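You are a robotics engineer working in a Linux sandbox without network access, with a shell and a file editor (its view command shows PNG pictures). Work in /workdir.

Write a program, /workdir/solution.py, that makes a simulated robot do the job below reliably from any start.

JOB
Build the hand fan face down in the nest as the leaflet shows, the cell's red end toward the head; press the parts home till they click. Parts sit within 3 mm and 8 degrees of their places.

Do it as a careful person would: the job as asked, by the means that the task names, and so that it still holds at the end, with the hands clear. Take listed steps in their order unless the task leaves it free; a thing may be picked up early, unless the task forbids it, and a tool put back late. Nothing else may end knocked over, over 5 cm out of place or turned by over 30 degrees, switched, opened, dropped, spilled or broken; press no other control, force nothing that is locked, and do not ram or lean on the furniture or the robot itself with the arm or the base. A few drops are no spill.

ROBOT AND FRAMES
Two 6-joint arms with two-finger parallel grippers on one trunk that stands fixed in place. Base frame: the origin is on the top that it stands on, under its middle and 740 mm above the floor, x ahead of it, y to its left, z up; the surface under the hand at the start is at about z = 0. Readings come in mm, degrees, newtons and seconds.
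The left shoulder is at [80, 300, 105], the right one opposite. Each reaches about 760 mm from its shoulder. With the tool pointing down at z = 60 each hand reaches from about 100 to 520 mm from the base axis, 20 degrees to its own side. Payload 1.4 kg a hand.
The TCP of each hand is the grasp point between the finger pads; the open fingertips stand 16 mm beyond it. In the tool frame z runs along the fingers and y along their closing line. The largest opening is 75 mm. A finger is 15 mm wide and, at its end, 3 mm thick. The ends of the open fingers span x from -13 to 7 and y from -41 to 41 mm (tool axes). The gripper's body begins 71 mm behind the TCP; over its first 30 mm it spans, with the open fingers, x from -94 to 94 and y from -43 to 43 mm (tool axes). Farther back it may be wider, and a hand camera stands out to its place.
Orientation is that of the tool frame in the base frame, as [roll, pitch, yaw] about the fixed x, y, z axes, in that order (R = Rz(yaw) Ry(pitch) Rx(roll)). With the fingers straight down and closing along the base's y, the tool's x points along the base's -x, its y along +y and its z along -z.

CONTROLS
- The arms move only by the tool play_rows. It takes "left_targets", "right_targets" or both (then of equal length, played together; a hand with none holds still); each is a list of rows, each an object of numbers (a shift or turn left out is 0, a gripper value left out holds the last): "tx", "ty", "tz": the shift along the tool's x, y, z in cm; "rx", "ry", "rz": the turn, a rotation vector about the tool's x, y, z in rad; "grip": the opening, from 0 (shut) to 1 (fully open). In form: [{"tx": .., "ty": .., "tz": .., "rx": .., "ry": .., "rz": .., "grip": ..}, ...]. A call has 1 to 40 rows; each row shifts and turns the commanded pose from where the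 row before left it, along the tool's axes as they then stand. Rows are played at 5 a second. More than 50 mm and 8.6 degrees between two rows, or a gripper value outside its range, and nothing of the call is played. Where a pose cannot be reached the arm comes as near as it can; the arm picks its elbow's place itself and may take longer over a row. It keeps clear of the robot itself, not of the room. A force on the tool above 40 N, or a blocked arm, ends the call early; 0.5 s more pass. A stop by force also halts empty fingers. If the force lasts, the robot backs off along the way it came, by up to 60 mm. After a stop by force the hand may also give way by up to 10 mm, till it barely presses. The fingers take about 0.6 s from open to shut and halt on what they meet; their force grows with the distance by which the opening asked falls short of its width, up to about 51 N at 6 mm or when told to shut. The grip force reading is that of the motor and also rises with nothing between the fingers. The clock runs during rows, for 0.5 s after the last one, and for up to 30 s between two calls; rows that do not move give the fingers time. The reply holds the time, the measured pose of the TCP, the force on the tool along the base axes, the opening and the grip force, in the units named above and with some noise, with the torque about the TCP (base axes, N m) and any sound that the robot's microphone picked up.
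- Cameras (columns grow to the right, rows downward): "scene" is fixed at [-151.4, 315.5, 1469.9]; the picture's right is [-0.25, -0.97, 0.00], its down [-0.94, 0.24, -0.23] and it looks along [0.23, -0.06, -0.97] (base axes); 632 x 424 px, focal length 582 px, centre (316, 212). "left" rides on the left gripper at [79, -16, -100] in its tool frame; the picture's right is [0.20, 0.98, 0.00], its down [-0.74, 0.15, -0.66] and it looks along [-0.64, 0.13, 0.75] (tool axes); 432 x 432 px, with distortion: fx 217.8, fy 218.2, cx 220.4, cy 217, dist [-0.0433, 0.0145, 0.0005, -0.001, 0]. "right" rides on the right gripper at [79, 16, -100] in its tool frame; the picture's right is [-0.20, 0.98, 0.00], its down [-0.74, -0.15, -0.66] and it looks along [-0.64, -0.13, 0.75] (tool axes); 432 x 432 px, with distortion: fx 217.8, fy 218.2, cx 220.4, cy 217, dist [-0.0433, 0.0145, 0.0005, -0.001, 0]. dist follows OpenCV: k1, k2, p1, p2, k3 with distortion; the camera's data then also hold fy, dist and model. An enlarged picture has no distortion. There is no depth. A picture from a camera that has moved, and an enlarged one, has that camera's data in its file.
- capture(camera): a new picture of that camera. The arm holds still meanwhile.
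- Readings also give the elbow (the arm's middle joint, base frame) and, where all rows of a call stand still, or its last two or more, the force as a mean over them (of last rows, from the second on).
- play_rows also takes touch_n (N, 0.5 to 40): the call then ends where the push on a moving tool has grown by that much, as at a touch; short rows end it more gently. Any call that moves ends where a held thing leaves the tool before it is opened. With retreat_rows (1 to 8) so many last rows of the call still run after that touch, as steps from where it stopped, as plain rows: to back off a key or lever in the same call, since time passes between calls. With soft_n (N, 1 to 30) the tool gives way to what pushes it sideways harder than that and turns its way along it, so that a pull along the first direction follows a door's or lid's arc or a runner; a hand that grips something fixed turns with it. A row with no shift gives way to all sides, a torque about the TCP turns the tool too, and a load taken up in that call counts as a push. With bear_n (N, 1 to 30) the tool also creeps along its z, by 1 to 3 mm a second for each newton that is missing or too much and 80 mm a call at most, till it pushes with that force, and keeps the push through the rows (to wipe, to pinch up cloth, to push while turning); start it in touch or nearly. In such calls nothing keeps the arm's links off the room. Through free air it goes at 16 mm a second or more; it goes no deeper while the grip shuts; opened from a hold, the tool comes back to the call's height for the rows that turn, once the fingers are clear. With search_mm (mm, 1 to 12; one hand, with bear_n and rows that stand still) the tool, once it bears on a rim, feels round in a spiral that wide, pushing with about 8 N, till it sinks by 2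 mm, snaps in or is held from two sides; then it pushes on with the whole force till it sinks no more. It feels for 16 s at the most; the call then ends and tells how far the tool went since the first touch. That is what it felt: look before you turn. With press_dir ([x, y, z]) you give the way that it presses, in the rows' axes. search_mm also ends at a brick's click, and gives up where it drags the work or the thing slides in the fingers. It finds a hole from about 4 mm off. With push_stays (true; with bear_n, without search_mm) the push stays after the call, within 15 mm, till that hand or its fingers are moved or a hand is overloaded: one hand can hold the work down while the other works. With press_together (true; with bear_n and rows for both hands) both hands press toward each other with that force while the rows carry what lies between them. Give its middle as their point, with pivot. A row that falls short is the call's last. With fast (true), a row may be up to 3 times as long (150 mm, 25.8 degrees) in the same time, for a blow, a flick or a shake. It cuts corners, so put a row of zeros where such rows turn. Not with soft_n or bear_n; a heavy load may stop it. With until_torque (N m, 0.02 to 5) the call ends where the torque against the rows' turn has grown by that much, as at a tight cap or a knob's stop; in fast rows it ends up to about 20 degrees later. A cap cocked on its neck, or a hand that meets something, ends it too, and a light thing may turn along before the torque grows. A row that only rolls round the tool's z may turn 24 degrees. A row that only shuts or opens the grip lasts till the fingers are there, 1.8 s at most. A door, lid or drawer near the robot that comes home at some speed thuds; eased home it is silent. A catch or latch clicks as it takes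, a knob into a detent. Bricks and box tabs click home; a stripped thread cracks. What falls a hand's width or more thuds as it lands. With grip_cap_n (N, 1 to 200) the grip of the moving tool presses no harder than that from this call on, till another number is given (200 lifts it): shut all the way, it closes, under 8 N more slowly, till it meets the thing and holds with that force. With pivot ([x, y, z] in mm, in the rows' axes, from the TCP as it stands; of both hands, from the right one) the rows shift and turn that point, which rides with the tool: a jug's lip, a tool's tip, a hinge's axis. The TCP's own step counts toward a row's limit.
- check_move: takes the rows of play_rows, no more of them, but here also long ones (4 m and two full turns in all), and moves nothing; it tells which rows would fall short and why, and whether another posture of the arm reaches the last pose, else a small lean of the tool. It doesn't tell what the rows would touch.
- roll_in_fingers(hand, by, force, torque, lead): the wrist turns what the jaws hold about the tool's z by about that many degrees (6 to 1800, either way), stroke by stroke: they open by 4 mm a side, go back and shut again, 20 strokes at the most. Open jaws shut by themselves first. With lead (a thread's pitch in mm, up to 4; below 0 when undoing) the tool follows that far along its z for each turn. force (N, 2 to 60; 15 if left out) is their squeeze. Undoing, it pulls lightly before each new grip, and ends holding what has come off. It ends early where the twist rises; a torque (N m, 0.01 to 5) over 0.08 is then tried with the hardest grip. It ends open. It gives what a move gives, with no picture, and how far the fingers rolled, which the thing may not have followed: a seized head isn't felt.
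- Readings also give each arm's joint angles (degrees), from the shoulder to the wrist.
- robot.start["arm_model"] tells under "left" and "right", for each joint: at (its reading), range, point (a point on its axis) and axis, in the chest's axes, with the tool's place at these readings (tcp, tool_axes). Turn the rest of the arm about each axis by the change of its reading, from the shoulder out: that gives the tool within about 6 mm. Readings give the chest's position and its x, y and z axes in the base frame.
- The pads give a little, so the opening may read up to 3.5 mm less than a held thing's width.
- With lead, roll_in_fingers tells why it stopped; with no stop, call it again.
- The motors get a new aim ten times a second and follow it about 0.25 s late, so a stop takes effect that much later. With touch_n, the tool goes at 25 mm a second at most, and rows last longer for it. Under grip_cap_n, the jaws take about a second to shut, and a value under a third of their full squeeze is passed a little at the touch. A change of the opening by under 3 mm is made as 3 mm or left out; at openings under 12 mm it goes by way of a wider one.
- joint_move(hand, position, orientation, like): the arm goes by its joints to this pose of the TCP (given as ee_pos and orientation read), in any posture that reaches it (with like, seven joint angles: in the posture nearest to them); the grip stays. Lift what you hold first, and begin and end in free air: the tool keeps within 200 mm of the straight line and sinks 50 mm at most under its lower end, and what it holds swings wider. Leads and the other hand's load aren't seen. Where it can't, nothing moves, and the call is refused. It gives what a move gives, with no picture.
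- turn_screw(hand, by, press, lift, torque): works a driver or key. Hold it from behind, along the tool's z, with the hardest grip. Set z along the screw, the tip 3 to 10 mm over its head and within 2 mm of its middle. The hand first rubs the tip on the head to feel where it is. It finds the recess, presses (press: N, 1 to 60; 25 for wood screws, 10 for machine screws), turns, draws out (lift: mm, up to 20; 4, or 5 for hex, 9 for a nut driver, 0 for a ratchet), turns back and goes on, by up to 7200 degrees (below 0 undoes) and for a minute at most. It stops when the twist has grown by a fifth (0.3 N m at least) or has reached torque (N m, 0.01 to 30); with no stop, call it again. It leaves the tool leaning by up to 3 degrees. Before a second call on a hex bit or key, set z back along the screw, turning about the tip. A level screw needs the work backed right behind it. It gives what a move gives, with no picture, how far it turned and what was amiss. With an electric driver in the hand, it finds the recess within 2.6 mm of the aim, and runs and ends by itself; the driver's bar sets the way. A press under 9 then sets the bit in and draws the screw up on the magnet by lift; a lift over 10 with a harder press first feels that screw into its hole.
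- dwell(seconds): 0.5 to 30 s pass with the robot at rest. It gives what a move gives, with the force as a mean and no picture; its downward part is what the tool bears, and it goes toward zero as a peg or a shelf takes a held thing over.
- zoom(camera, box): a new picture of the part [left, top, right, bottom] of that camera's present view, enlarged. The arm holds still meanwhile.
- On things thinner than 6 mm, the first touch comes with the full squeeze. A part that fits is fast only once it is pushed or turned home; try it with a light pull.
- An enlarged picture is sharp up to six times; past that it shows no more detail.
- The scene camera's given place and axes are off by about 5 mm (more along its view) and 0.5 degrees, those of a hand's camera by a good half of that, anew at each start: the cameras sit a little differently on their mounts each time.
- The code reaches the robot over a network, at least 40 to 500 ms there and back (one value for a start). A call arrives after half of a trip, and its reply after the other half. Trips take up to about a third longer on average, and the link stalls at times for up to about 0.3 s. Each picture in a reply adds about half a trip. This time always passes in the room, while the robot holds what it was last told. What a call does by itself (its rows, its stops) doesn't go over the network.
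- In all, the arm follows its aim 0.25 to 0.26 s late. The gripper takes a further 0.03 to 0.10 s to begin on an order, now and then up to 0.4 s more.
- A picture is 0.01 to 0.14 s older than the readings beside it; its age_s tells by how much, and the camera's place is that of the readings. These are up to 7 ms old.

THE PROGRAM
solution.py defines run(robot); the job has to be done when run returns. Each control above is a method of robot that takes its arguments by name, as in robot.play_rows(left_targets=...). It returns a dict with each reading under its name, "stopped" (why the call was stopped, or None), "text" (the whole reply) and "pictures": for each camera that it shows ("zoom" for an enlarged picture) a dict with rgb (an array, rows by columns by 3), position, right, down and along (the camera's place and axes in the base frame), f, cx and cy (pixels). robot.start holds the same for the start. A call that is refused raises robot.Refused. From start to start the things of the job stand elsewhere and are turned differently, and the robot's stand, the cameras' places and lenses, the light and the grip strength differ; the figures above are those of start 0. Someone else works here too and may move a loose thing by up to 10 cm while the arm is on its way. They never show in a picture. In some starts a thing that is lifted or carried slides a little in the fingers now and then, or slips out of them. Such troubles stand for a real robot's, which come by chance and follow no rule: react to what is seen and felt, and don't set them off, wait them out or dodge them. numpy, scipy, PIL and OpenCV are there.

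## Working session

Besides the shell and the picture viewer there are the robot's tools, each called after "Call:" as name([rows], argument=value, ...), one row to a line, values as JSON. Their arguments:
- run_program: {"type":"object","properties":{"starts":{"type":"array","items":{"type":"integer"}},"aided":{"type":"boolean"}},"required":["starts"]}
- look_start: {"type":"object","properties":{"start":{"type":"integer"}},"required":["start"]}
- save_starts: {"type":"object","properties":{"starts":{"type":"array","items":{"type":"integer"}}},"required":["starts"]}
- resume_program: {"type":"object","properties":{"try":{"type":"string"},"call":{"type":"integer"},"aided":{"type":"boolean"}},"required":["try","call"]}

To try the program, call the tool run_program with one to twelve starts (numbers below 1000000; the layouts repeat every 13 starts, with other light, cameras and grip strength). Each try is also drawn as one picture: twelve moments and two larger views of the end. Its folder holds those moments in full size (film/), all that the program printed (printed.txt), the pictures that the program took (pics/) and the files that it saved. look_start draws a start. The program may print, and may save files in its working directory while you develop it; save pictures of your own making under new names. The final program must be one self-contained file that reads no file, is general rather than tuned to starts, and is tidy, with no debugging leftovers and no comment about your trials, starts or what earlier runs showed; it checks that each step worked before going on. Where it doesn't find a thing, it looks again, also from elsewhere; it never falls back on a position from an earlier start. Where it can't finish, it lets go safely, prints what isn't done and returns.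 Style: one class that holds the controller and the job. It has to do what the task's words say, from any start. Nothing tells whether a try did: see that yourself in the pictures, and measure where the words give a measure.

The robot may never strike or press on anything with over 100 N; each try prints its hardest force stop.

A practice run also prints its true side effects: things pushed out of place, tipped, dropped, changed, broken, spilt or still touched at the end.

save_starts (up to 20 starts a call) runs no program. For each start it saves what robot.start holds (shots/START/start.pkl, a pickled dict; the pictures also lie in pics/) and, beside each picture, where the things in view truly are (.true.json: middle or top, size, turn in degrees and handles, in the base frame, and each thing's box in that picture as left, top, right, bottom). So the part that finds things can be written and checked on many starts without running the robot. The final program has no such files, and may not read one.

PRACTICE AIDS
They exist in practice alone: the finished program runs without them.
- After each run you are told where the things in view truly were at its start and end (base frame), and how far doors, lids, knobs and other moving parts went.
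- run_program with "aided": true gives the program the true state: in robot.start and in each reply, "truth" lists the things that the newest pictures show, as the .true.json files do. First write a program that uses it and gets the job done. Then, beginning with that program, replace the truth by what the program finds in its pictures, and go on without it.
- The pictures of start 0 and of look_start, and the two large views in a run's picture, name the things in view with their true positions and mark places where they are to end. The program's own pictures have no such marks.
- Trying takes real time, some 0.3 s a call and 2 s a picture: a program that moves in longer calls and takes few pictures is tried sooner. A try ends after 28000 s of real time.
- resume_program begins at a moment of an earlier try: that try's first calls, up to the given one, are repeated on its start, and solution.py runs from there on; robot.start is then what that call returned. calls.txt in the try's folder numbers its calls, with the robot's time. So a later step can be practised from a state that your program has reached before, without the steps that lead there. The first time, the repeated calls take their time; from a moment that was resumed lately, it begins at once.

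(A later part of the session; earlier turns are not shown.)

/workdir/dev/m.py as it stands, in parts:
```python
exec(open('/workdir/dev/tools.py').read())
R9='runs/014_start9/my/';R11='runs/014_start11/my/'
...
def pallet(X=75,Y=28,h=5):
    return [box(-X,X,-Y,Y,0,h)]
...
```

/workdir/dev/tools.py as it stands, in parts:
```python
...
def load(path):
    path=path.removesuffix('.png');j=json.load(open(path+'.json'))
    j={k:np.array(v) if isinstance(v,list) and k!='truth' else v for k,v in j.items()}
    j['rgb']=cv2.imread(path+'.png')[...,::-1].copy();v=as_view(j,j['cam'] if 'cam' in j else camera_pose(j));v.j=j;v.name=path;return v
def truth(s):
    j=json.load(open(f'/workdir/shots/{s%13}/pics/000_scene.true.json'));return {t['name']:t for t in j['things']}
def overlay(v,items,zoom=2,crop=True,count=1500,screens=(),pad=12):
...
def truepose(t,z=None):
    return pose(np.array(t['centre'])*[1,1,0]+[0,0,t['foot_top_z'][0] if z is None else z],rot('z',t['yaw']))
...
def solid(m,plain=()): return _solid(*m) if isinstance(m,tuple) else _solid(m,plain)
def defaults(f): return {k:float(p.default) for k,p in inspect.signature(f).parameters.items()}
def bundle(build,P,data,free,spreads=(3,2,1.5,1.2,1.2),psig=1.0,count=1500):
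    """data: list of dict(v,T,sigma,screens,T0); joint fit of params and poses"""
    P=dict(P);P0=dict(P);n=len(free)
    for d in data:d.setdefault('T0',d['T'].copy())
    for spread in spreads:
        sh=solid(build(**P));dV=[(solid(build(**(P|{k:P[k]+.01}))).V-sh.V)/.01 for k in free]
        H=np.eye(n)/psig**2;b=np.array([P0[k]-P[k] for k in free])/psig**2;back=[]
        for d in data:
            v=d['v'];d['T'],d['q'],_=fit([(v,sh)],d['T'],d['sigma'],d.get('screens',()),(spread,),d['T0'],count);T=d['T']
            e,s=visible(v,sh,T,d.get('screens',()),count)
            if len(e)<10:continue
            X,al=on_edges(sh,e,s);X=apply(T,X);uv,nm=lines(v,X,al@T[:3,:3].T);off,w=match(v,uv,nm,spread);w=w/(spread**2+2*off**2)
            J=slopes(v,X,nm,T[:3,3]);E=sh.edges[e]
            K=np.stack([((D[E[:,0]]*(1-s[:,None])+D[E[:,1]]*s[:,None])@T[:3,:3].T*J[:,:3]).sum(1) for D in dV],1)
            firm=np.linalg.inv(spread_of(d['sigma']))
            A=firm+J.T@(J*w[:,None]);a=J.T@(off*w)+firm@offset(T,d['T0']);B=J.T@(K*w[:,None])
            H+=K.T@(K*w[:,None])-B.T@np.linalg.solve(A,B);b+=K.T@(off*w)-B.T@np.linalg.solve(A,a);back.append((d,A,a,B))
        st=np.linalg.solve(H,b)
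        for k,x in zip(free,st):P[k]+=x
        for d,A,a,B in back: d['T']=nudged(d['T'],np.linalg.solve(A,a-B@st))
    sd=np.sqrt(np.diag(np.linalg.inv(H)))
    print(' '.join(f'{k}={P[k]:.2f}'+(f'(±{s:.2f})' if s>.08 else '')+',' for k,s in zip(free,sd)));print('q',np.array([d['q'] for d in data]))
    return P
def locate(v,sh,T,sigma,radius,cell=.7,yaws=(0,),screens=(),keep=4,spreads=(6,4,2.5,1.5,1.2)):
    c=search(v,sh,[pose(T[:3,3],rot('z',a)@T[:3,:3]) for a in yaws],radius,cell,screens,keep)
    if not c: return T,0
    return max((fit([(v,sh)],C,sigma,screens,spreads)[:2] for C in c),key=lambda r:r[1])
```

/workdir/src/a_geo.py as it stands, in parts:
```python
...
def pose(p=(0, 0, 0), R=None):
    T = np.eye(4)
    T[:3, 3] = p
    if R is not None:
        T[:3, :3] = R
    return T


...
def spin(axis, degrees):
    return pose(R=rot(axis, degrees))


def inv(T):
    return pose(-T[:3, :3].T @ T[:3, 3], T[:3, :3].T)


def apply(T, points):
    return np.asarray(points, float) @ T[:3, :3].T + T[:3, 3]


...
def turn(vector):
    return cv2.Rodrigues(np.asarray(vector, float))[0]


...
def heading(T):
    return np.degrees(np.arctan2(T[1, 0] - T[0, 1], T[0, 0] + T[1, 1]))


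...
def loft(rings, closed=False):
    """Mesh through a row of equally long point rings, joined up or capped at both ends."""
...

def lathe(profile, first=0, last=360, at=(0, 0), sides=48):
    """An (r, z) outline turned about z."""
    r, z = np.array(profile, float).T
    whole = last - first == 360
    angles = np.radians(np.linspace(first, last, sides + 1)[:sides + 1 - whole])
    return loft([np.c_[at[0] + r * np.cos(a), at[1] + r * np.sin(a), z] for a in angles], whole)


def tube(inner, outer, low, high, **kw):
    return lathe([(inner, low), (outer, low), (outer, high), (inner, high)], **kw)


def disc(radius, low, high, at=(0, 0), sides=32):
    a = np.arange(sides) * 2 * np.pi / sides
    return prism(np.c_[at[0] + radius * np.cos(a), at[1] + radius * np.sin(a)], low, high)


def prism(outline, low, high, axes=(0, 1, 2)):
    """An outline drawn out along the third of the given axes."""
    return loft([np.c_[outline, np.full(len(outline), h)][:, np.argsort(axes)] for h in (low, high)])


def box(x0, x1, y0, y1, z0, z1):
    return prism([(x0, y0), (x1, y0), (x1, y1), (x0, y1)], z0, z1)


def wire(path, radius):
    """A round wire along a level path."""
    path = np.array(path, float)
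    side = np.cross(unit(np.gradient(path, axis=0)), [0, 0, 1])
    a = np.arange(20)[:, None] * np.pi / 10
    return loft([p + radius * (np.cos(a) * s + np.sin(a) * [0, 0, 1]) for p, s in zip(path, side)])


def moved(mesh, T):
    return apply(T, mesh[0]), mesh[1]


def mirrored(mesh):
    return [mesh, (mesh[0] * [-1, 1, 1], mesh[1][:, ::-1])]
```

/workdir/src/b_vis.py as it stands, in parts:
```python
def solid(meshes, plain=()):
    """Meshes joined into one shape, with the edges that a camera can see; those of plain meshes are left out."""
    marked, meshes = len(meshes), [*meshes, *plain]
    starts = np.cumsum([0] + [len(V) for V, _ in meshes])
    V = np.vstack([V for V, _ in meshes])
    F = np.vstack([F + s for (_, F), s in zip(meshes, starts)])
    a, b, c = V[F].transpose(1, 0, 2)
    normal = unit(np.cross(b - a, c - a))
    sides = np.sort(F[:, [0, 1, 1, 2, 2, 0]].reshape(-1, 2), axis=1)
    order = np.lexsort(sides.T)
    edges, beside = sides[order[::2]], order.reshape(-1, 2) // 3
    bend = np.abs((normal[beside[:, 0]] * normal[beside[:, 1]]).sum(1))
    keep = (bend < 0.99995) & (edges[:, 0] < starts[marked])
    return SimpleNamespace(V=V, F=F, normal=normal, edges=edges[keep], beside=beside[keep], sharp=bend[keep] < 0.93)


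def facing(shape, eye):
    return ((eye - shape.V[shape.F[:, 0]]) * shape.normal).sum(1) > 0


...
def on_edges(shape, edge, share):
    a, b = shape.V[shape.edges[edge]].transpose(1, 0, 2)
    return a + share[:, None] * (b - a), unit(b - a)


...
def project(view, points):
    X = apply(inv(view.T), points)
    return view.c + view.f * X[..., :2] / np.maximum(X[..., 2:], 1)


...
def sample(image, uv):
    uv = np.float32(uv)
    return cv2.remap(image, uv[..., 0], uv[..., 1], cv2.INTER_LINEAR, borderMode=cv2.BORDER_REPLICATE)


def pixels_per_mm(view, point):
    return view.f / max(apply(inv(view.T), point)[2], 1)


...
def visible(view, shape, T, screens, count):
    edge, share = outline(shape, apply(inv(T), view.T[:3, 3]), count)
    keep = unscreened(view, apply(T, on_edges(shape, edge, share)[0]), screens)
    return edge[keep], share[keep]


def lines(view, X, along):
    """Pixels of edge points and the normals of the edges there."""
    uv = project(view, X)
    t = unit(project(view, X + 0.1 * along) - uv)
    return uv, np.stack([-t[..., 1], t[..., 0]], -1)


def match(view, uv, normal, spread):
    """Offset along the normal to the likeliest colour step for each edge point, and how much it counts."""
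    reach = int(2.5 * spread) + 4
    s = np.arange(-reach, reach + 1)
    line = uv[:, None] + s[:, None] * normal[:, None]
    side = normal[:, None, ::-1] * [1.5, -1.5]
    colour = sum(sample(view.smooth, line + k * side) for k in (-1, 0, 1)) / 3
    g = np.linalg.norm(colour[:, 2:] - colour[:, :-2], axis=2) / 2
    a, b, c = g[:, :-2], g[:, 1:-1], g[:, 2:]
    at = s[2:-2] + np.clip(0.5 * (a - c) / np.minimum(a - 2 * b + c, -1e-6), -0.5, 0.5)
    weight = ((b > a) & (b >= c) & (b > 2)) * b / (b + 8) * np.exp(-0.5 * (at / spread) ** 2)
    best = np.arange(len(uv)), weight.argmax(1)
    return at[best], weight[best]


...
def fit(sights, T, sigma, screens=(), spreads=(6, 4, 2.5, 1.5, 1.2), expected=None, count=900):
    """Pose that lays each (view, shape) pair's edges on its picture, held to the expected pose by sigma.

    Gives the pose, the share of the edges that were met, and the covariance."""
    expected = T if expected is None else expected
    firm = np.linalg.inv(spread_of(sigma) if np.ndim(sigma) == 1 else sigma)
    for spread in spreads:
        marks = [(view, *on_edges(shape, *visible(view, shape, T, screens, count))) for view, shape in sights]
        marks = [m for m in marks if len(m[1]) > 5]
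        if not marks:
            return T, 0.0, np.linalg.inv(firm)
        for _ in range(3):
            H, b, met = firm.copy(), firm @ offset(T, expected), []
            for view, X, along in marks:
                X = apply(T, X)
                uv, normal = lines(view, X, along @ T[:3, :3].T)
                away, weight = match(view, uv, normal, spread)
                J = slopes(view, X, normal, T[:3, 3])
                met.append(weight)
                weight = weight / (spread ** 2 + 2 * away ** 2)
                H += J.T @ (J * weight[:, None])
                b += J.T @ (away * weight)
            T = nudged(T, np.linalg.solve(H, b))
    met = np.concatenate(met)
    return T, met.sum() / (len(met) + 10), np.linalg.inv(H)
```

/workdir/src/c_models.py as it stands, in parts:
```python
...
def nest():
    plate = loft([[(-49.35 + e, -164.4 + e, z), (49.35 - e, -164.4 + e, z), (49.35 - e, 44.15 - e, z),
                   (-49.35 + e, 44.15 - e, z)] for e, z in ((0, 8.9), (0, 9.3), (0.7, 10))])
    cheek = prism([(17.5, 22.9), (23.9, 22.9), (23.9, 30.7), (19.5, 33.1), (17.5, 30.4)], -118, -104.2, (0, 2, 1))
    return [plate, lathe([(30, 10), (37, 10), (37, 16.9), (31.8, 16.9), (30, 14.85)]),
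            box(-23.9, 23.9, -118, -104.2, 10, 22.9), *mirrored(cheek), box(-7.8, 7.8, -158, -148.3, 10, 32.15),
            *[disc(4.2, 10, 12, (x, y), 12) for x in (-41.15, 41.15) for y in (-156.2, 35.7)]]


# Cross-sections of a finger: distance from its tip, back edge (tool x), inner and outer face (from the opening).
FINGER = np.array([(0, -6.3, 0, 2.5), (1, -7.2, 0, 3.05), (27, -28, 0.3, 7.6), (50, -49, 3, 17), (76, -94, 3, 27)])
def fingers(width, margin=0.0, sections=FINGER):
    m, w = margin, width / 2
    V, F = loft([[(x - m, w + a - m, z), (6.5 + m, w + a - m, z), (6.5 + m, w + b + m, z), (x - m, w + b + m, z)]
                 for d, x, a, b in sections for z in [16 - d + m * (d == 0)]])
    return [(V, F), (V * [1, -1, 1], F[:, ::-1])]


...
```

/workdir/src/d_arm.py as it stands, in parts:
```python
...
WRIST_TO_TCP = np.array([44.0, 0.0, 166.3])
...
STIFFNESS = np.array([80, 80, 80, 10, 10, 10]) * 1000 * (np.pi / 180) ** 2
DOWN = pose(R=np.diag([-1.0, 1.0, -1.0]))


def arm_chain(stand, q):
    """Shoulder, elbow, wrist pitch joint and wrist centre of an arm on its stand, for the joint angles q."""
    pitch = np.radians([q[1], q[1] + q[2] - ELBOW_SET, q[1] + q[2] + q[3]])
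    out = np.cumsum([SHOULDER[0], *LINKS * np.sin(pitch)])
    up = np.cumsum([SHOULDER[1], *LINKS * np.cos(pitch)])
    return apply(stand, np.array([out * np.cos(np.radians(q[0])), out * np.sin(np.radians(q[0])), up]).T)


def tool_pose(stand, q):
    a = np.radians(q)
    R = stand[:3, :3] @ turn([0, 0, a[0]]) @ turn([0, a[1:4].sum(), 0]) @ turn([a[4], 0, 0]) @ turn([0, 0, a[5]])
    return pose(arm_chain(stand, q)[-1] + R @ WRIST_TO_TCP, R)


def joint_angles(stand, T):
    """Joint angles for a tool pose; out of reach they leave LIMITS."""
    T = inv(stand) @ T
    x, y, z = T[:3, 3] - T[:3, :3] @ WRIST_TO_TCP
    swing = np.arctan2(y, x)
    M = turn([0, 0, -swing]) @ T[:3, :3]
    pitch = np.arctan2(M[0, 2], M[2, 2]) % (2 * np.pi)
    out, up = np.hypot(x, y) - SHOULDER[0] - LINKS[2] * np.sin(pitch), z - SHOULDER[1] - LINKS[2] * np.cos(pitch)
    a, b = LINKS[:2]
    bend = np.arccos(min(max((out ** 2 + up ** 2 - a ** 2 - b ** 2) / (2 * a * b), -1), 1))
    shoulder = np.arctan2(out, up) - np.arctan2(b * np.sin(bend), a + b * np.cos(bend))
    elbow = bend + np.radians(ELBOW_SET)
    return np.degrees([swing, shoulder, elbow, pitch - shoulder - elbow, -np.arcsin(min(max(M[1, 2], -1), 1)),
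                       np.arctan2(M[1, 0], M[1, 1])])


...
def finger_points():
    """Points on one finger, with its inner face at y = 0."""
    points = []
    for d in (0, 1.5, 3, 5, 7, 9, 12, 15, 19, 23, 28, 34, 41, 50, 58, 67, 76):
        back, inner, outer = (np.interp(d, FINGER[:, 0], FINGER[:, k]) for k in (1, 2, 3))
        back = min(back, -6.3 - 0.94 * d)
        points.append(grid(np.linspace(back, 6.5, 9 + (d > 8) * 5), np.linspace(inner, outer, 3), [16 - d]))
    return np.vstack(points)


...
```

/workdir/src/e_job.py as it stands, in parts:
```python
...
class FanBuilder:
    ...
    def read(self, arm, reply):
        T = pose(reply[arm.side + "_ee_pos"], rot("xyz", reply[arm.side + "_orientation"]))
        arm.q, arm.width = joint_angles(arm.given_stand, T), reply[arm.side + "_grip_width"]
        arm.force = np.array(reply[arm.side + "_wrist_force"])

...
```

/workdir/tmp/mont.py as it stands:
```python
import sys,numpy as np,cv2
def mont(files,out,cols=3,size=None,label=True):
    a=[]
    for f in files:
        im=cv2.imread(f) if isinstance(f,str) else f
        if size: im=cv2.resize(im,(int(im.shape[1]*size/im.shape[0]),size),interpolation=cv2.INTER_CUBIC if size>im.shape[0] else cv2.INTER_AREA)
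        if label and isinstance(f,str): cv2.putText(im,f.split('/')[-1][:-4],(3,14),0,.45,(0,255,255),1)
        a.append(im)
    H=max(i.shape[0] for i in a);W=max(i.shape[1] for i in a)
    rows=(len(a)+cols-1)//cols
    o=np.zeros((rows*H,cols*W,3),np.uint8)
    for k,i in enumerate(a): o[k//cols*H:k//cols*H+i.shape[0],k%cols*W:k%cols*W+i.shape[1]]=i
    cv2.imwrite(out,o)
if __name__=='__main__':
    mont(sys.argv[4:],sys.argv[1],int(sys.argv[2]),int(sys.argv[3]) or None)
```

View /workdir/tmp/b.png

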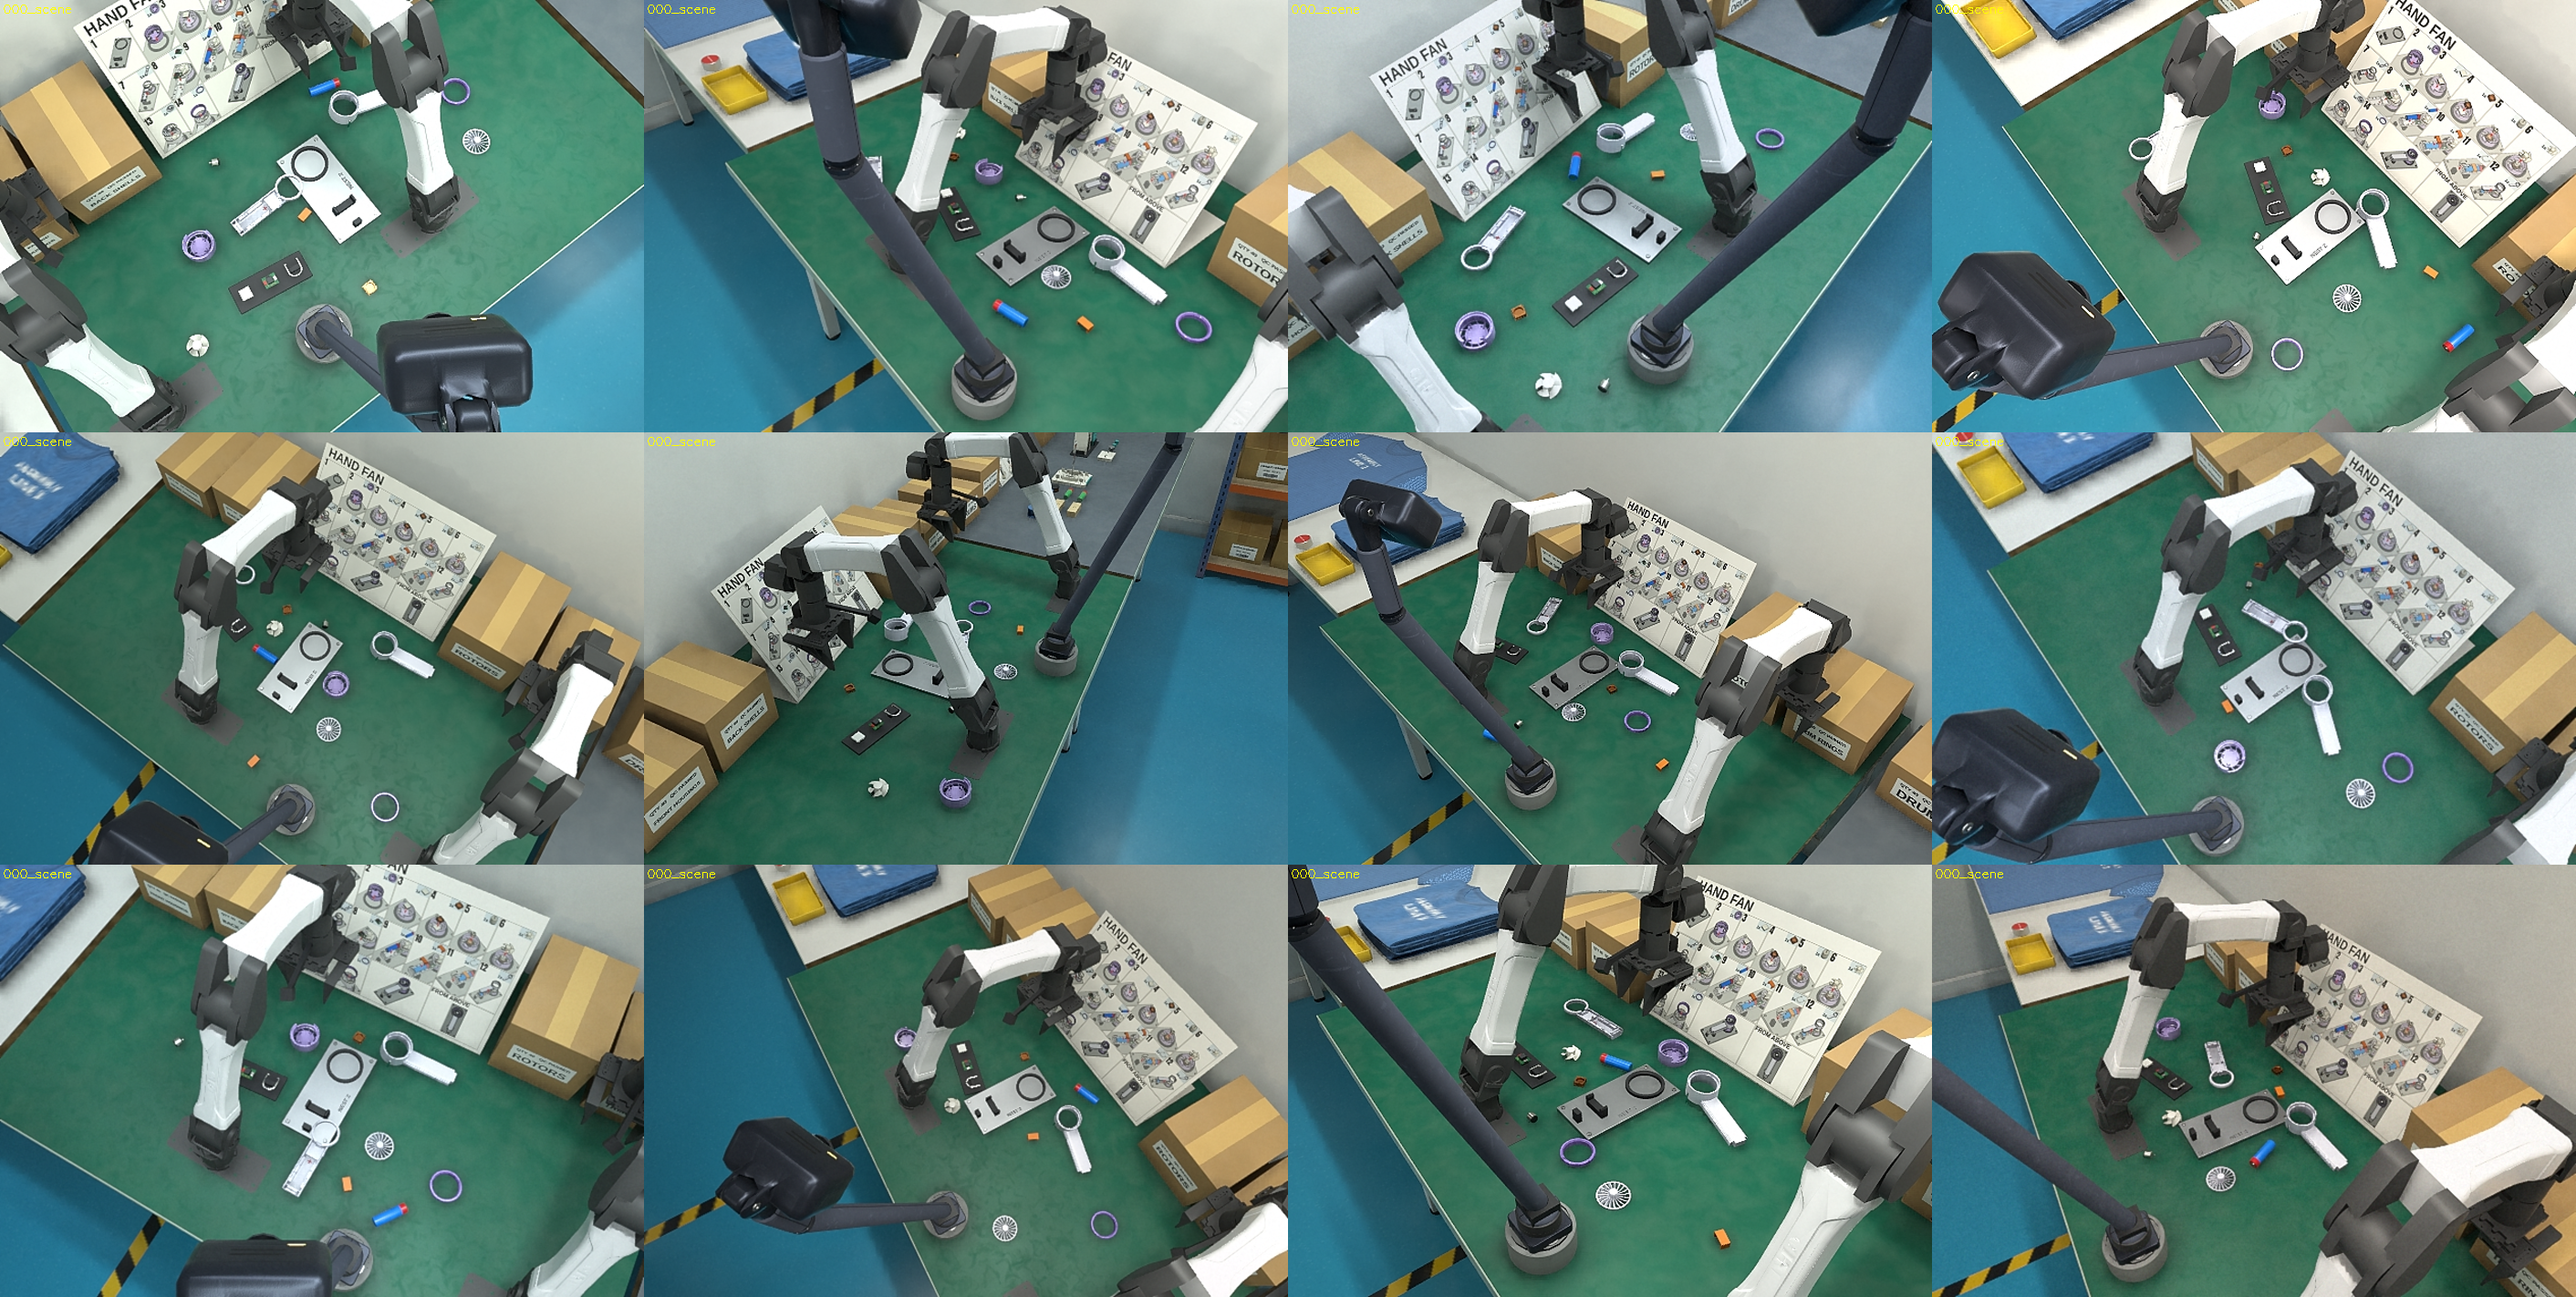

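```bash
cd /workdir; cp -r src tmp/src_ctx2; python3 - <<'E'
s=open('src/c_models.py').read()
i=s.index('# Cross-sections of a finger')
models='''def pallet():
    return solid([box(-75, 75, -28, 28, 0, 5)],
                 [box(-56, -44, -6, 6, 5, 14), box(-7, 7, -7, 7, 5, 14), box(36, 64, -5, 5, 5, 14)])


def housing():
    foot = [(27.55, 4.9), (25.4, 4.9), (25.4, 0), (28.3, 0), (29.5, 1.25)]
    rim = [(29.5, 26), (28.25, 26), (27.55, 24.7), (27.55, 22.1), (24.45, 22.1), (24.45, 20.3), (27.55, 20.3)]
    post = prism([(10.4, 6.25), (11.8, 6.25), (11.8, 11.95), (10.4, 10.65)], 7, 11.8, (0, 2, 1))
    return solid([lathe(foot + rim, -50.2, 230.2, 40), lathe(foot + [(29.5, 12.8), (27.55, 12.8)], 230.2, 309.8, 10),
                  disc(18.05, 0, 6.25, sides=40), *repeated(mirrored(post), 4)])


def tile():
    return solid([box(-10.05, 10.05, -10.05, 10.05, z, z + 0.65) for z in (0.15, 3.2)], [box(-9, 9, -9, 9, 0.8, 3.2)])


def heat_sink():
    fins = [m for y, x in ((4, 8.6), (6, 7.4), (8, 5.2)) for m in mirrored(box(x, 10, y - 0.4, y + 0.4, 8.95, 9))]
    cup = lathe([(7.86, 3), (8.66, 3), (9.65, 8.95), (9.65, 9), (8.66, 9), (7.86, 7.95)], sides=32)
    return solid([box(-10, 10, -10, 10, 0, 2.95), cup, *repeated(fins, 4)], [tube(8, 9.55, 2.95, 8.9, sides=16)])


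def motor():
    return solid([turned([(6.9, 0), (7.47, 0.6), (7.47, 2.4)]), disc(7.47, 2.4, 13.05), disc(0.9, 13.05, 20.7, sides=20)])


def rotor():
    blade = loft([[(r * np.cos(a), r * np.sin(a), 1.9 + 11.1 * s + e)
                   for r, e in ((8.3, -0.27), (12.5, -0.27), (19.25, -0.27), (19.25, 0.27), (12.5, 0.27), (8.3, 0.27))
                   for a in [np.radians(68.75 * s + 0.2 * (r - 19.25))]] for s in np.linspace(0, 1, 7)])
    return solid([turned([(8.97, 0.85), (8.97, 14.4), (8.22, 16.6)]), *repeated([blade], 5)])


def frame():
    pairs = [box(15.27, 17.05, -130.45, -21.5, 4.8, 13), box(9.82, 14.87, -113.25, -59.15, 2, 9.84),
             *[box(9.82, 14.87, y - 0.92, y + 0.92, 9.84, 11.87) for y in (-76.85, -93.8)],
             *[box(13.93, 15.27, y - 3.9, y + 3.9, 9.84, 15.3) for y in (-58.15, -102.4)]]
    return solid([lathe([(23, 9), (27, 9), (27, 14.2), (26.35, 17), (23, 17)], -76.1, 256.1, 44),
                  tube(23, 27, 9, 12, first=256.1, last=283.9, sides=4), *[m for pair in pairs for m in mirrored(pair)],
                  box(-13.5, 13.5, -52.6, -27.15, 2, 8.6), box(-9, 9, -28.8, -27.6, 8.6, 11.55),
                  *[box(-3, 3, y - 0.3, y + 0.3, 4.8, 15.1) for y in (-53.35, -120.15)],
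                  box(-15.27, 15.27, -121.6, -120.4, 2, 13), box(-10.2, 10.2, -124.57, -121.9, 9.1, 12.8),
                  box(-10.2, 10.2, -130.45, -127.5, 9.1, 12.8)],
                 [box(-15.27, 15.27, -130.35, -25, 1, 2), box(-10.1, 10.1, -130.35, -121.9, 2, 9.1)])


def board():
    return solid([box(-13, 13, -11, 11, 0, 1.05), box(-5.8, 5.8, -5.8, 5.8, 1.05, 9.2),
                  box(-12.15, -7.65, -3.95, 3.95, 1.05, 4.45), box(7.65, 12.5, -4.25, 4.25, 1.05, 3.9),
                  box(-5, 3, 7.2, 10.15, 1.05, 2.5)])


def cell():
    return solid([moved(turned(profile), pose([0, 0, 9]) @ spin("x", -90))
                  for profile in ([(8.2, -32.3), (9, -31.5), (9, 20.3)], [(9, 20.3), (9, 30.4), (8.2, 31.2)])])


def clamp():
    return solid([box(-12.5, 12.5, -7.1, 7.1, 10.4, 11.4), *mirrored(box(9.9, 12.5, -7.1, 7.1, 0, 10.4))])


def wire_loop():
    bow = [(13.7 * np.cos(a), 13 * np.sin(a) - 1.4, 2) for a in np.linspace(np.pi, 2 * np.pi, 13)]
    shape = solid([wire([(-13.7, 16.3, 2), *bow, (13.7, 16.3, 2)]), *mirrored(wire([(9.3, 15.2, 2), (12.3, 15.2, 2)]))])
    shape.gleam = 1.1
    return shape


def shell():
    drum = lathe([(28.05, 0), (29.5, 0), (29.5, 31), (28.1, 31), (27.4, 30.15), (27.4, 24.3), (24.35, 24.3),
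                  (24.35, 22.4), (28.05, 22.4)])
    steps = [box(-x, x, -124.5, -27.8, *z) for x, z in ((16.9, (0, 8)), (15.37, (8, 9.7)), (13.45, (9.7, 11.65)))]
    return solid([drum, *steps, box(-10.45, 10.45, -130.5, -124.5, 0, 11.65),
                  *mirrored(box(29.5, 30.65, -1.8, 1.8, -14.2, 13.15))])


def grille():
    return solid([tube(24.87, 27, 1.4, 4.2), turned([(7, 3.7), (7, 12), (6.05, 13)])])


def trim_ring():
    return solid([lathe([(24.33, 0.2), (26, 0.2), (26, 3.6), (29.5, 3.6), (29.5, 9.75), (28.4, 11), (26.3, 11),
                         (24.33, 8.3)])])


'''
s=s[:i]+models+s[i:]
s=s.replace('''    return [plate, lathe([(30, 10), (37, 10), (37, 16.9), (31.8, 16.9), (30, 14.85)]),
            box(-23.9, 23.9, -118, -104.2, 10, 22.9), *mirrored(cheek), box(-7.8, 7.8, -158, -148.3, 10, 32.15),
            *[disc(4.2, 10, 12, (x, y), 12) for x in (-41.15, 41.15) for y in (-156.2, 35.7)]]''','''    return solid([plate, lathe([(30, 10), (37, 10), (37, 16.9), (31.8, 16.9), (30, 14.85)]),
                  box(-23.9, 23.9, -118, -104.2, 10, 22.9), *mirrored(cheek), box(-7.8, 7.8, -158, -148.3, 10, 32.15),
                  *[disc(4.2, 10, 12, (x, y), 12) for x in (-41.15, 41.15) for y in (-156.2, 35.7)]],
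                 [box(-49.3, 49.3, -164.3, 44.1, 0, 8.9)])''')
s+='''

# ---------------------------------------------------------------- the parts, in the leaflet's order


def holds(tip, width, headings=(0,), leans=(0,), slack=9):
    """Grasps with the middle of the fingertips at a point of the part; at heading 0 they close along its y."""
    return [SimpleNamespace(pose=pose(tip) @ spin("z", a) @ DOWN @ spin("y", lean) @ pose([0, 0, -TIP]), width=width,
                            opening=min(width + slack, 74), lean=abs(lean)) for a in headings for lean in leans]


def new_part(name, shape, period=360, rests=(np.eye(4),), red=None, **more):
    """A part that looks the same after each period of turn about its z; red is a point where it is red."""
    low, high = shape.V.min(0), shape.V.max(0)
    turns = [spin("z", a) for a in range(0, 360, period)]
    return SimpleNamespace(name=name, shape=shape, period=period, turns=turns, rests=rests, red=red,
                           middle=(low + high) / 2, radius=np.linalg.norm(shape.V - (low + high) / 2, axis=1).max(),
                           **more)


def new_parts():
    """The fan's parts. Each has its seat in the frame of its host, which is the nest or an earlier part.

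    entry: how far above its seat it starts to go in. short: how far above its seat the fingers have to let go.
    presses: where fingertips can push it home."""
    across, square, round_ = (90, 270), 90, 15
    lying = pose([0, 0, 7.47]) @ spin("x", 90)
    return [
        new_part("front housing", housing(), host="nest", seat=(0, 0, 10), entry=7, short=0,
                 grasps=holds((0, 0, 12), 59, (60, 75, 90, 105, 120, 240, 255, 270, 285, 300), (0, 15, -15), 14),
                 presses=[holds((0, 0, 26), 55.5, (70, 90, 110, 250, 270, 290))]),
        new_part("cooler tile", tile(), square, host="front housing", seat=(0, 0, 6.25), entry=5.7, short=3.5,
                 grasps=holds((0, 0, 1.3), 20), presses=[holds((0, 0, 4), 0)]),
        new_part("heat sink", heat_sink(), square, host="front housing", seat=(0, 0, 10.25), entry=1.7, short=0,
                 grasps=holds((0, 0, 3.5), 20), presses=[holds((0, 0, 9), 15)]),
        new_part("motor", motor(), round_, (np.eye(4), lying), host="heat sink", seat=(0, 0, 3), entry=6, short=0,
                 grasps=holds((0, 0, 7.5), 15), presses=[holds((0, 0, 13), 6)]),
        new_part("rotor", rotor(), 72, host="motor", seat=(0, 0, 6.75), entry=14, short=0,
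                 grasps=holds((0, 0, 13.3), 18, (0, 18, 36, 54)), presses=[holds((0, 0, 16.6), 0, (0, 36))]),
        new_part("frame", frame(), host="nest", seat=(0, 0, 23), entry=10, short=0,
                 grasps=holds((0, -55, 6), 34, across, (0, 15, -15)), presses=[holds((0, 0, 17), 47, range(60, 360, 60))]),
        new_part("driver board", board(), red=(-9.9, 0, 4.45), host="frame", seat=(0, -40.6, 8.6), entry=6.5, short=0,
                 grasps=holds((0, 0, 5.3), 11.6, across, slack=7) + holds((0, 0, 4), 11.6, (0, 180), slack=7),
                 presses=[holds((0, 0, 9.2), 0, (0, 90, 180, 270))]),
        new_part("cell", cell(), red=(0, 25.5, 18), host="frame", seat=(0, -86.7, 2), entry=12, short=3.5,
                 grasps=holds((0, 0, 6.5), 18, across), presses=[holds((0, 0, 18), 0, (0, 90, 180, 270))]),
        new_part("cell clamp", clamp(), 180, host="frame", seat=(0, -85.3, 9.84), entry=3.5, short=0,
                 grasps=holds((0, 0, 5), 25, (90,)), presses=[holds((0, 0, 11.4), 0, (0, 90))]),
        new_part("wire loop", wire_loop(), host="frame", seat=(0, -141.2, 8.5), entry=4, short=0,
                 grasps=holds((0, 1, -0.5), 30.5, across), presses=[holds((0, 9, 3.5), 25, across)]),
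        new_part("back shell", shell(), rests=(pose([0, 0, 14.7]) @ spin("x", 6.3),), host="frame", seat=(0, 0, 13),
                 entry=14.5, short=0, grasps=holds((0, 0, 17), 59, range(0, 360, 15), (0, 15, -15), 14),
                 presses=[holds((0, 0, 31), 55.5, range(0, 360, 30)), holds((0, -85, 11.65), 15, (0, 90, 180, 270))]),
        new_part("grille", grille(), round_, host="back shell", seat=(0, 0, 24.3), entry=7, short=0,
                 grasps=holds((0, 0, 6.5), 14), presses=[holds((0, 0, 13), 0)]),
        new_part("trim ring", trim_ring(), round_, host="back shell", seat=(0, 0, 27.4), entry=4, short=0,
                 grasps=holds((0, 0, 5), 59, slack=14), presses=[holds((0, 0, 11), 52)])]
'''
s=s.replace('# Cross-sections of a finger','TIP = 16.0\nDOWN = pose(R=np.diag([-1.0, 1.0, -1.0]))\n# Cross-sections of a finger').replace('z in [16 - d','z in [TIP - d')
open('src/c_models.py','w').write(s)

s=open('src/a_geo.py').read()
s=s.replace('def lathe(profile, first=0, last=360, at=(0, 0), sides=48):','def lathe(profile, first=0, last=360, sides=48):').replace('np.c_[at[0] + r * np.cos(a), at[1] + r * np.sin(a), z]','np.c_[r * np.cos(a), r * np.sin(a), z]')
s=s.replace('''def tube(inner''','''def turned(profile):
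    """A full round body with this (r, z) side."""
    a = np.arange(32) * np.pi / 16
    return loft([np.c_[r * np.cos(a), r * np.sin(a), np.full(32, z)] for r, z in profile])


def tube(inner''')
s=s.replace('''def wire(path, radius):
    """A round wire along a level path."""''','''def wire(path):
    """A hair-thin mesh along a level path."""''').replace('''    a = np.arange(20)[:, None] * np.pi / 10
    return loft([p + radius * (''','''    a = np.arange(4)[:, None] * np.pi / 2
    return loft([p + 0.1 * (''')
s=s.replace('''def mirrored(mesh):''','''def repeated(meshes, times):
    return [moved(mesh, spin("z", 360 * k / times)) for mesh in meshes for k in range(times)]


def mirrored(mesh):''')
open('src/a_geo.py','w').write(s)

s=open('src/b_vis.py').read()
s=s.replace('''    return SimpleNamespace(V=V, F=F, normal=normal, edges=edges[keep], beside=beside[keep], sharp=bend[keep] < 0.93)
''','''    return SimpleNamespace(V=V, F=F, normal=normal, edges=edges[keep], beside=beside[keep], sharp=bend[keep] < 0.93,
                           gleam=0)


def joined(items):
    """One shape made of (shape, pose) pairs."""
    vertices, faces = (np.cumsum([0] + [len(getattr(shape, key)) for shape, _ in items]) for key in "VF")
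    pieces = [(apply(T, s.V), s.F + v, s.normal @ T[:3, :3].T, s.edges + v, s.beside + f, s.sharp)
              for (s, T), v, f in zip(items, vertices, faces)]
    names = "V", "F", "normal", "edges", "beside", "sharp"
    return SimpleNamespace(gleam=0, **{name: np.concatenate(piece) for name, piece in zip(names, zip(*pieces))})
''')
s=s.replace('''def match(view, uv, normal, spread):
    """Offset along the normal to the likeliest colour step for each edge point, and how much it counts."""
    reach = int(2.5 * spread) + 4''','''def match(view, uv, normal, spread, gleam):
    """Offset along the normal to the likeliest colour step for each edge point, and how much it counts.

    With a gleam (pixels) it seeks the middle of a bright line of that half width instead."""
    reach = int(2.5 * (spread + gleam)) + 4''')
s=s.replace('''    g = np.linalg.norm(colour[:, 2:] - colour[:, :-2], axis=2) / 2
''','''    if gleam:
        g = -0.5 * gleam ** 2 * ndimage.gaussian_filter1d(colour[..., 0], gleam, order=2, mode="nearest")[:, 1:-1]
    else:
        g = np.linalg.norm(colour[:, 2:] - colour[:, :-2], axis=2) / 2
''')
s=s.replace('''        marks = [(view, *on_edges(shape, *visible(view, shape, T, screens, count))) for view, shape in sights]
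        marks = [m for m in marks if len(m[1]) > 5]''','''        marks = [(view, shape, *on_edges(shape, *visible(view, shape, T, screens, count))) for view, shape in sights]
        marks = [m for m in marks if len(m[2]) > 5]''').replace('for view, X, along in marks:','for view, shape, X, along in marks:').replace('match(view, uv, normal, spread)\n','match(view, uv, normal, spread, shape.gleam * pixels_per_mm(view, T[:3, 3]))\n')
s=s.replace('''def lines(view''','''def silhouette(view, shape, T):
    """Mask of the pixels that the shape covers."""
    mask = np.zeros(view.size[::-1], np.uint8)
    corners = apply(T, shape.V)[shape.F[facing(shape, apply(inv(T), view.T[:3, 3]))]]
    corners = corners[(apply(inv(view.T), corners)[..., 2] > 5).all(1)]
    for triangle in np.rint(project(view, corners)).astype(np.int32):
        cv2.fillConvexPoly(mask, triangle, 1)
    return mask


def green(view):
    r, g, b = view.smooth.transpose(2, 0, 1)
    return ((g - r) / (g + r + 10) > 0.07) & (g > 0.95 * b)


def redness(view, point):
    r, g, b = sample(view.smooth, project(view, point)[None, None])[0, 0]
    return (r - max(g, b)) / (r + g + b + 30)


def lines(view''')
open('src/b_vis.py','w').write(s)

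s=open('src/d_arm.py').read()
s=s.replace('DOWN = pose(R=np.diag([-1.0, 1.0, -1.0]))\n','').replace('[16 - d]','[TIP - d]')
s=s.replace('''def arm_chain(stand, q):
    """Shoulder, elbow, wrist pitch joint and wrist centre of an arm on its stand, for the joint angles q."""''','''def arm_chain(build, q):
    """Shoulder, elbow, wrist pitch joint and wrist centre for the joint angles q.

    The build tells where the arm stands and how the tool sits on its flange."""''').replace('return apply(stand, np.array([out','return apply(build.stand, np.array([out')
s=s.replace('''def tool_pose(stand, q):
    a = np.radians(q)
    R = stand[:3, :3] @ turn([0, 0, a[0]]) @ turn([0, a[1:4].sum(), 0]) @ turn([a[4], 0, 0]) @ turn([0, 0, a[5]])
    return pose(arm_chain(stand, q)[-1] + R @ WRIST_TO_TCP, R)''','''def tool_pose(build, q):
    a = np.radians(q)
    R = build.stand[:3, :3] @ turn([0, 0, a[0]]) @ turn([0, a[1:4].sum(), 0]) @ turn([a[4], 0, 0]) @ turn([0, 0, a[5]])
    return pose(arm_chain(build, q)[-1] + R @ WRIST_TO_TCP, R) @ build.flange''')
s=s.replace('T = inv(stand) @ T','T = inv(build.stand) @ T @ inv(build.flange)').replace('(stand, ','(build, ')
open('src/d_arm.py','w').write(s)
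s=open('dev/tools.py').read()
s=s.replace('match(v,uv,nm,spread)','match(v,uv,nm,spread,sh.gleam*pixels_per_mm(v,T[:3,3]))')
open('dev/tools.py','w').write(s)
E
cat > tmp/g1.py <<'E'
exec(open('dev/tools.py').read())
P={p.name:p for p in new_parts()}
for p in P.values(): print(p.name,len(p.shape.F),p.middle,round(p.radius,1),len(p.grasps))
sh=P['wire loop'].shape;out=[]
for R,s in(('runs/016_start8/my/',8),('runs/014_start9/my/',9),('runs/014_start11/my/',11)):
    t=truth(s).get('wire loop')
    for f in sorted(glob.glob(R+'loop[0-9].png'))[:4]:
        v=load(f);T,q=locate(v,sh,truepose(t,14),[3,3,1.2,1,1,3],9,1.5,(-6,0,6));print(f,T[:3,3],heading(T),q,t['centre'],t['yaw']);out.append(overlay(v,[(sh,T)],330,count=200,pad=30))
mont(out,'tmp/a.png',6)
E
python3 tmp/g1.py
```

```text
front housing 1382 [ 0.  0. 13.] 32.2 30
cooler tile 36 [0. 0. 2.] 14.3 1
heat sink 812 [-0.   0.   4.5] 14.8 1
motor 388 [ 0.    0.   10.35] 12.4 1
rotor 588 [ 0.   -0.02  8.73] 20.5 4
frame 734 [  0.   -51.72   9.  ] 80.7 6
driver board 60 [0.  0.  4.6] 17.6 4
cell 376 [ 0.   -0.55  9.  ] 32.8 2
cell clamp 36 [0.  0.  5.7] 15.5 1
wire loop 140 [0.  0.9 2. ] 20.7 2
back shell 936 [  0.  -50.5   8.4] 83.1 72
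grille 572 [0.  0.  7.2] 27.6 1
trim ring 768 [0.  0.  5.6] 29.8 1
runs/016_start8/my/loop0.png [227.73 285.03   3.54] -100.41538142239972 0.5972385633652298 [227.0, 286.0, 16.0] -100.0
runs/016_start8/my/loop1.png [229.39 279.02  10.08] -99.72704808706733 0.6172208605204121 [227.0, 286.0, 16.0] -100.0
runs/016_start8/my/loop2.png [224.56 288.4   11.79] -99.50085781118683 0.5494386721321187 [227.0, 286.0, 16.0] -100.0
runs/014_start9/my/loop0.png [232.05 282.17   7.46] -86.26100625596091 0.6986261531084217 [228.0, 286.0, 16.0] -86.0
runs/014_start9/my/loop1.png [237.29 287.07   8.89] -87.55711664023194 0.5656988738784526 [228.0, 286.0, 16.0] -86.0
runs/014_start9/my/loop2.png [229.41 287.7   11.42] -86.34416496084808 0.5390841076013693 [228.0, 286.0, 16.0] -86.0
runs/014_start9/my/loop3.png [236.74 279.63   9.05] -85.95241900186954 0.6096145072069461 [228.0, 286.0, 16.0] -86.0
```

View /workdir/tmp/a.png

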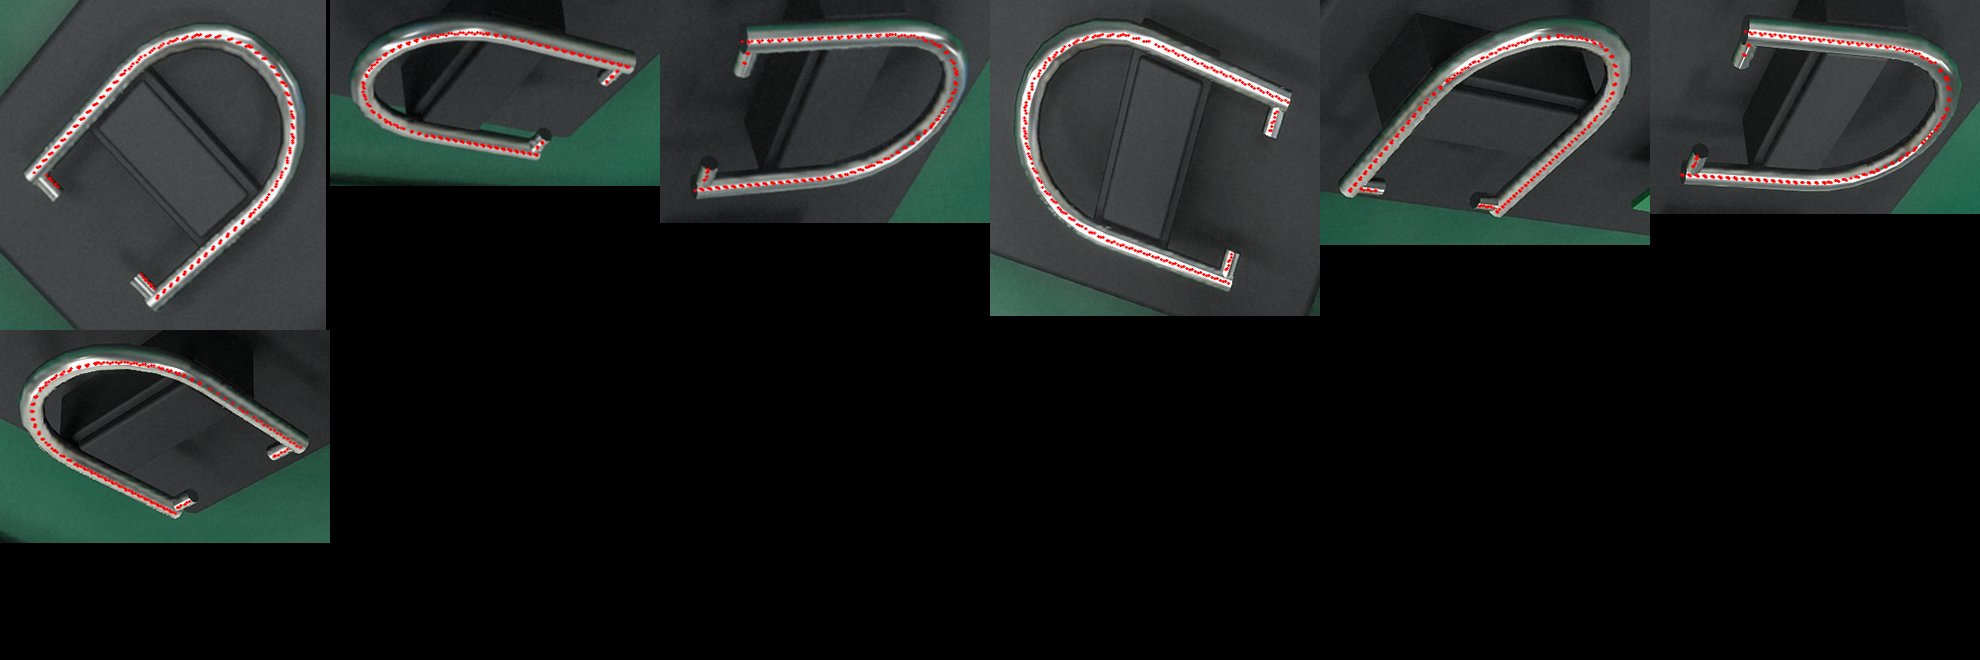

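```bash
cd /workdir; cat > tmp/g1.py <<'E'
exec(open('dev/tools.py').read())
_s=solid
def build(X=13.1,Y=12.6,yc=-1.4,py=14.6,y1=15.6,px=8.8):
    bow=[(X*np.cos(a),Y*np.sin(a)+yc,2) for a in np.linspace(np.pi,2*np.pi,13)]
    return [wire([(-X,y1,2),*bow,(X,y1,2)]),*mirrored(wire([(px,py,2),(X-1.4,py,2)]))]
def solid(m): 
    s=_s(m);s.gleam=1.1;return s
D=[]
for R,s in(('runs/016_start8/my/',8),('runs/014_start9/my/',9)):
    t=truth(s).get('wire loop')
    for f in sorted(glob.glob(R+'loop[0-9].png')):
        v=load(f);T,q=locate(v,solid(build()),truepose(t,14),[3,3,.05,.3,.3,3],9,1.5,(-6,0,6));D.append(dict(v=v,T=T,sigma=[3,3,.1,.3,.3,3]))
P=bundle(build,defaults(build),D,['X','Y','py'],(4,3,2,2,2,2),count=600)
for d in D: print(d['T'][:3,3],heading(d['T']))
mont([overlay(d['v'],[(solid(build(**P)),d['T'])],330,count=200,pad=30) for d in D[:6]],'tmp/a.png',6)
E
python3 tmp/g1.py
```

```text
X=12.75, Y=11.81, py=15.13,
q [0.71 0.67 0.65 0.74 0.66 0.64 0.66 0.66 0.65]
[226.4  284.71  13.94] -100.35793104217073
[226.84 285.51  13.98] -100.50278451620169
[225.09 285.04  14.06] -99.32965662724463
[231.7  283.75  13.92] -85.91249706383968
[232.27 280.57  13.95] -86.10516864306936
[230.98 284.34  14.05] -86.76485038006223
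[231.71 284.78  13.99] -86.8772670729582
[229.94 283.71  14.03] -87.31932963843435
[231.67 283.19  13.91] -86.28042378339094
```

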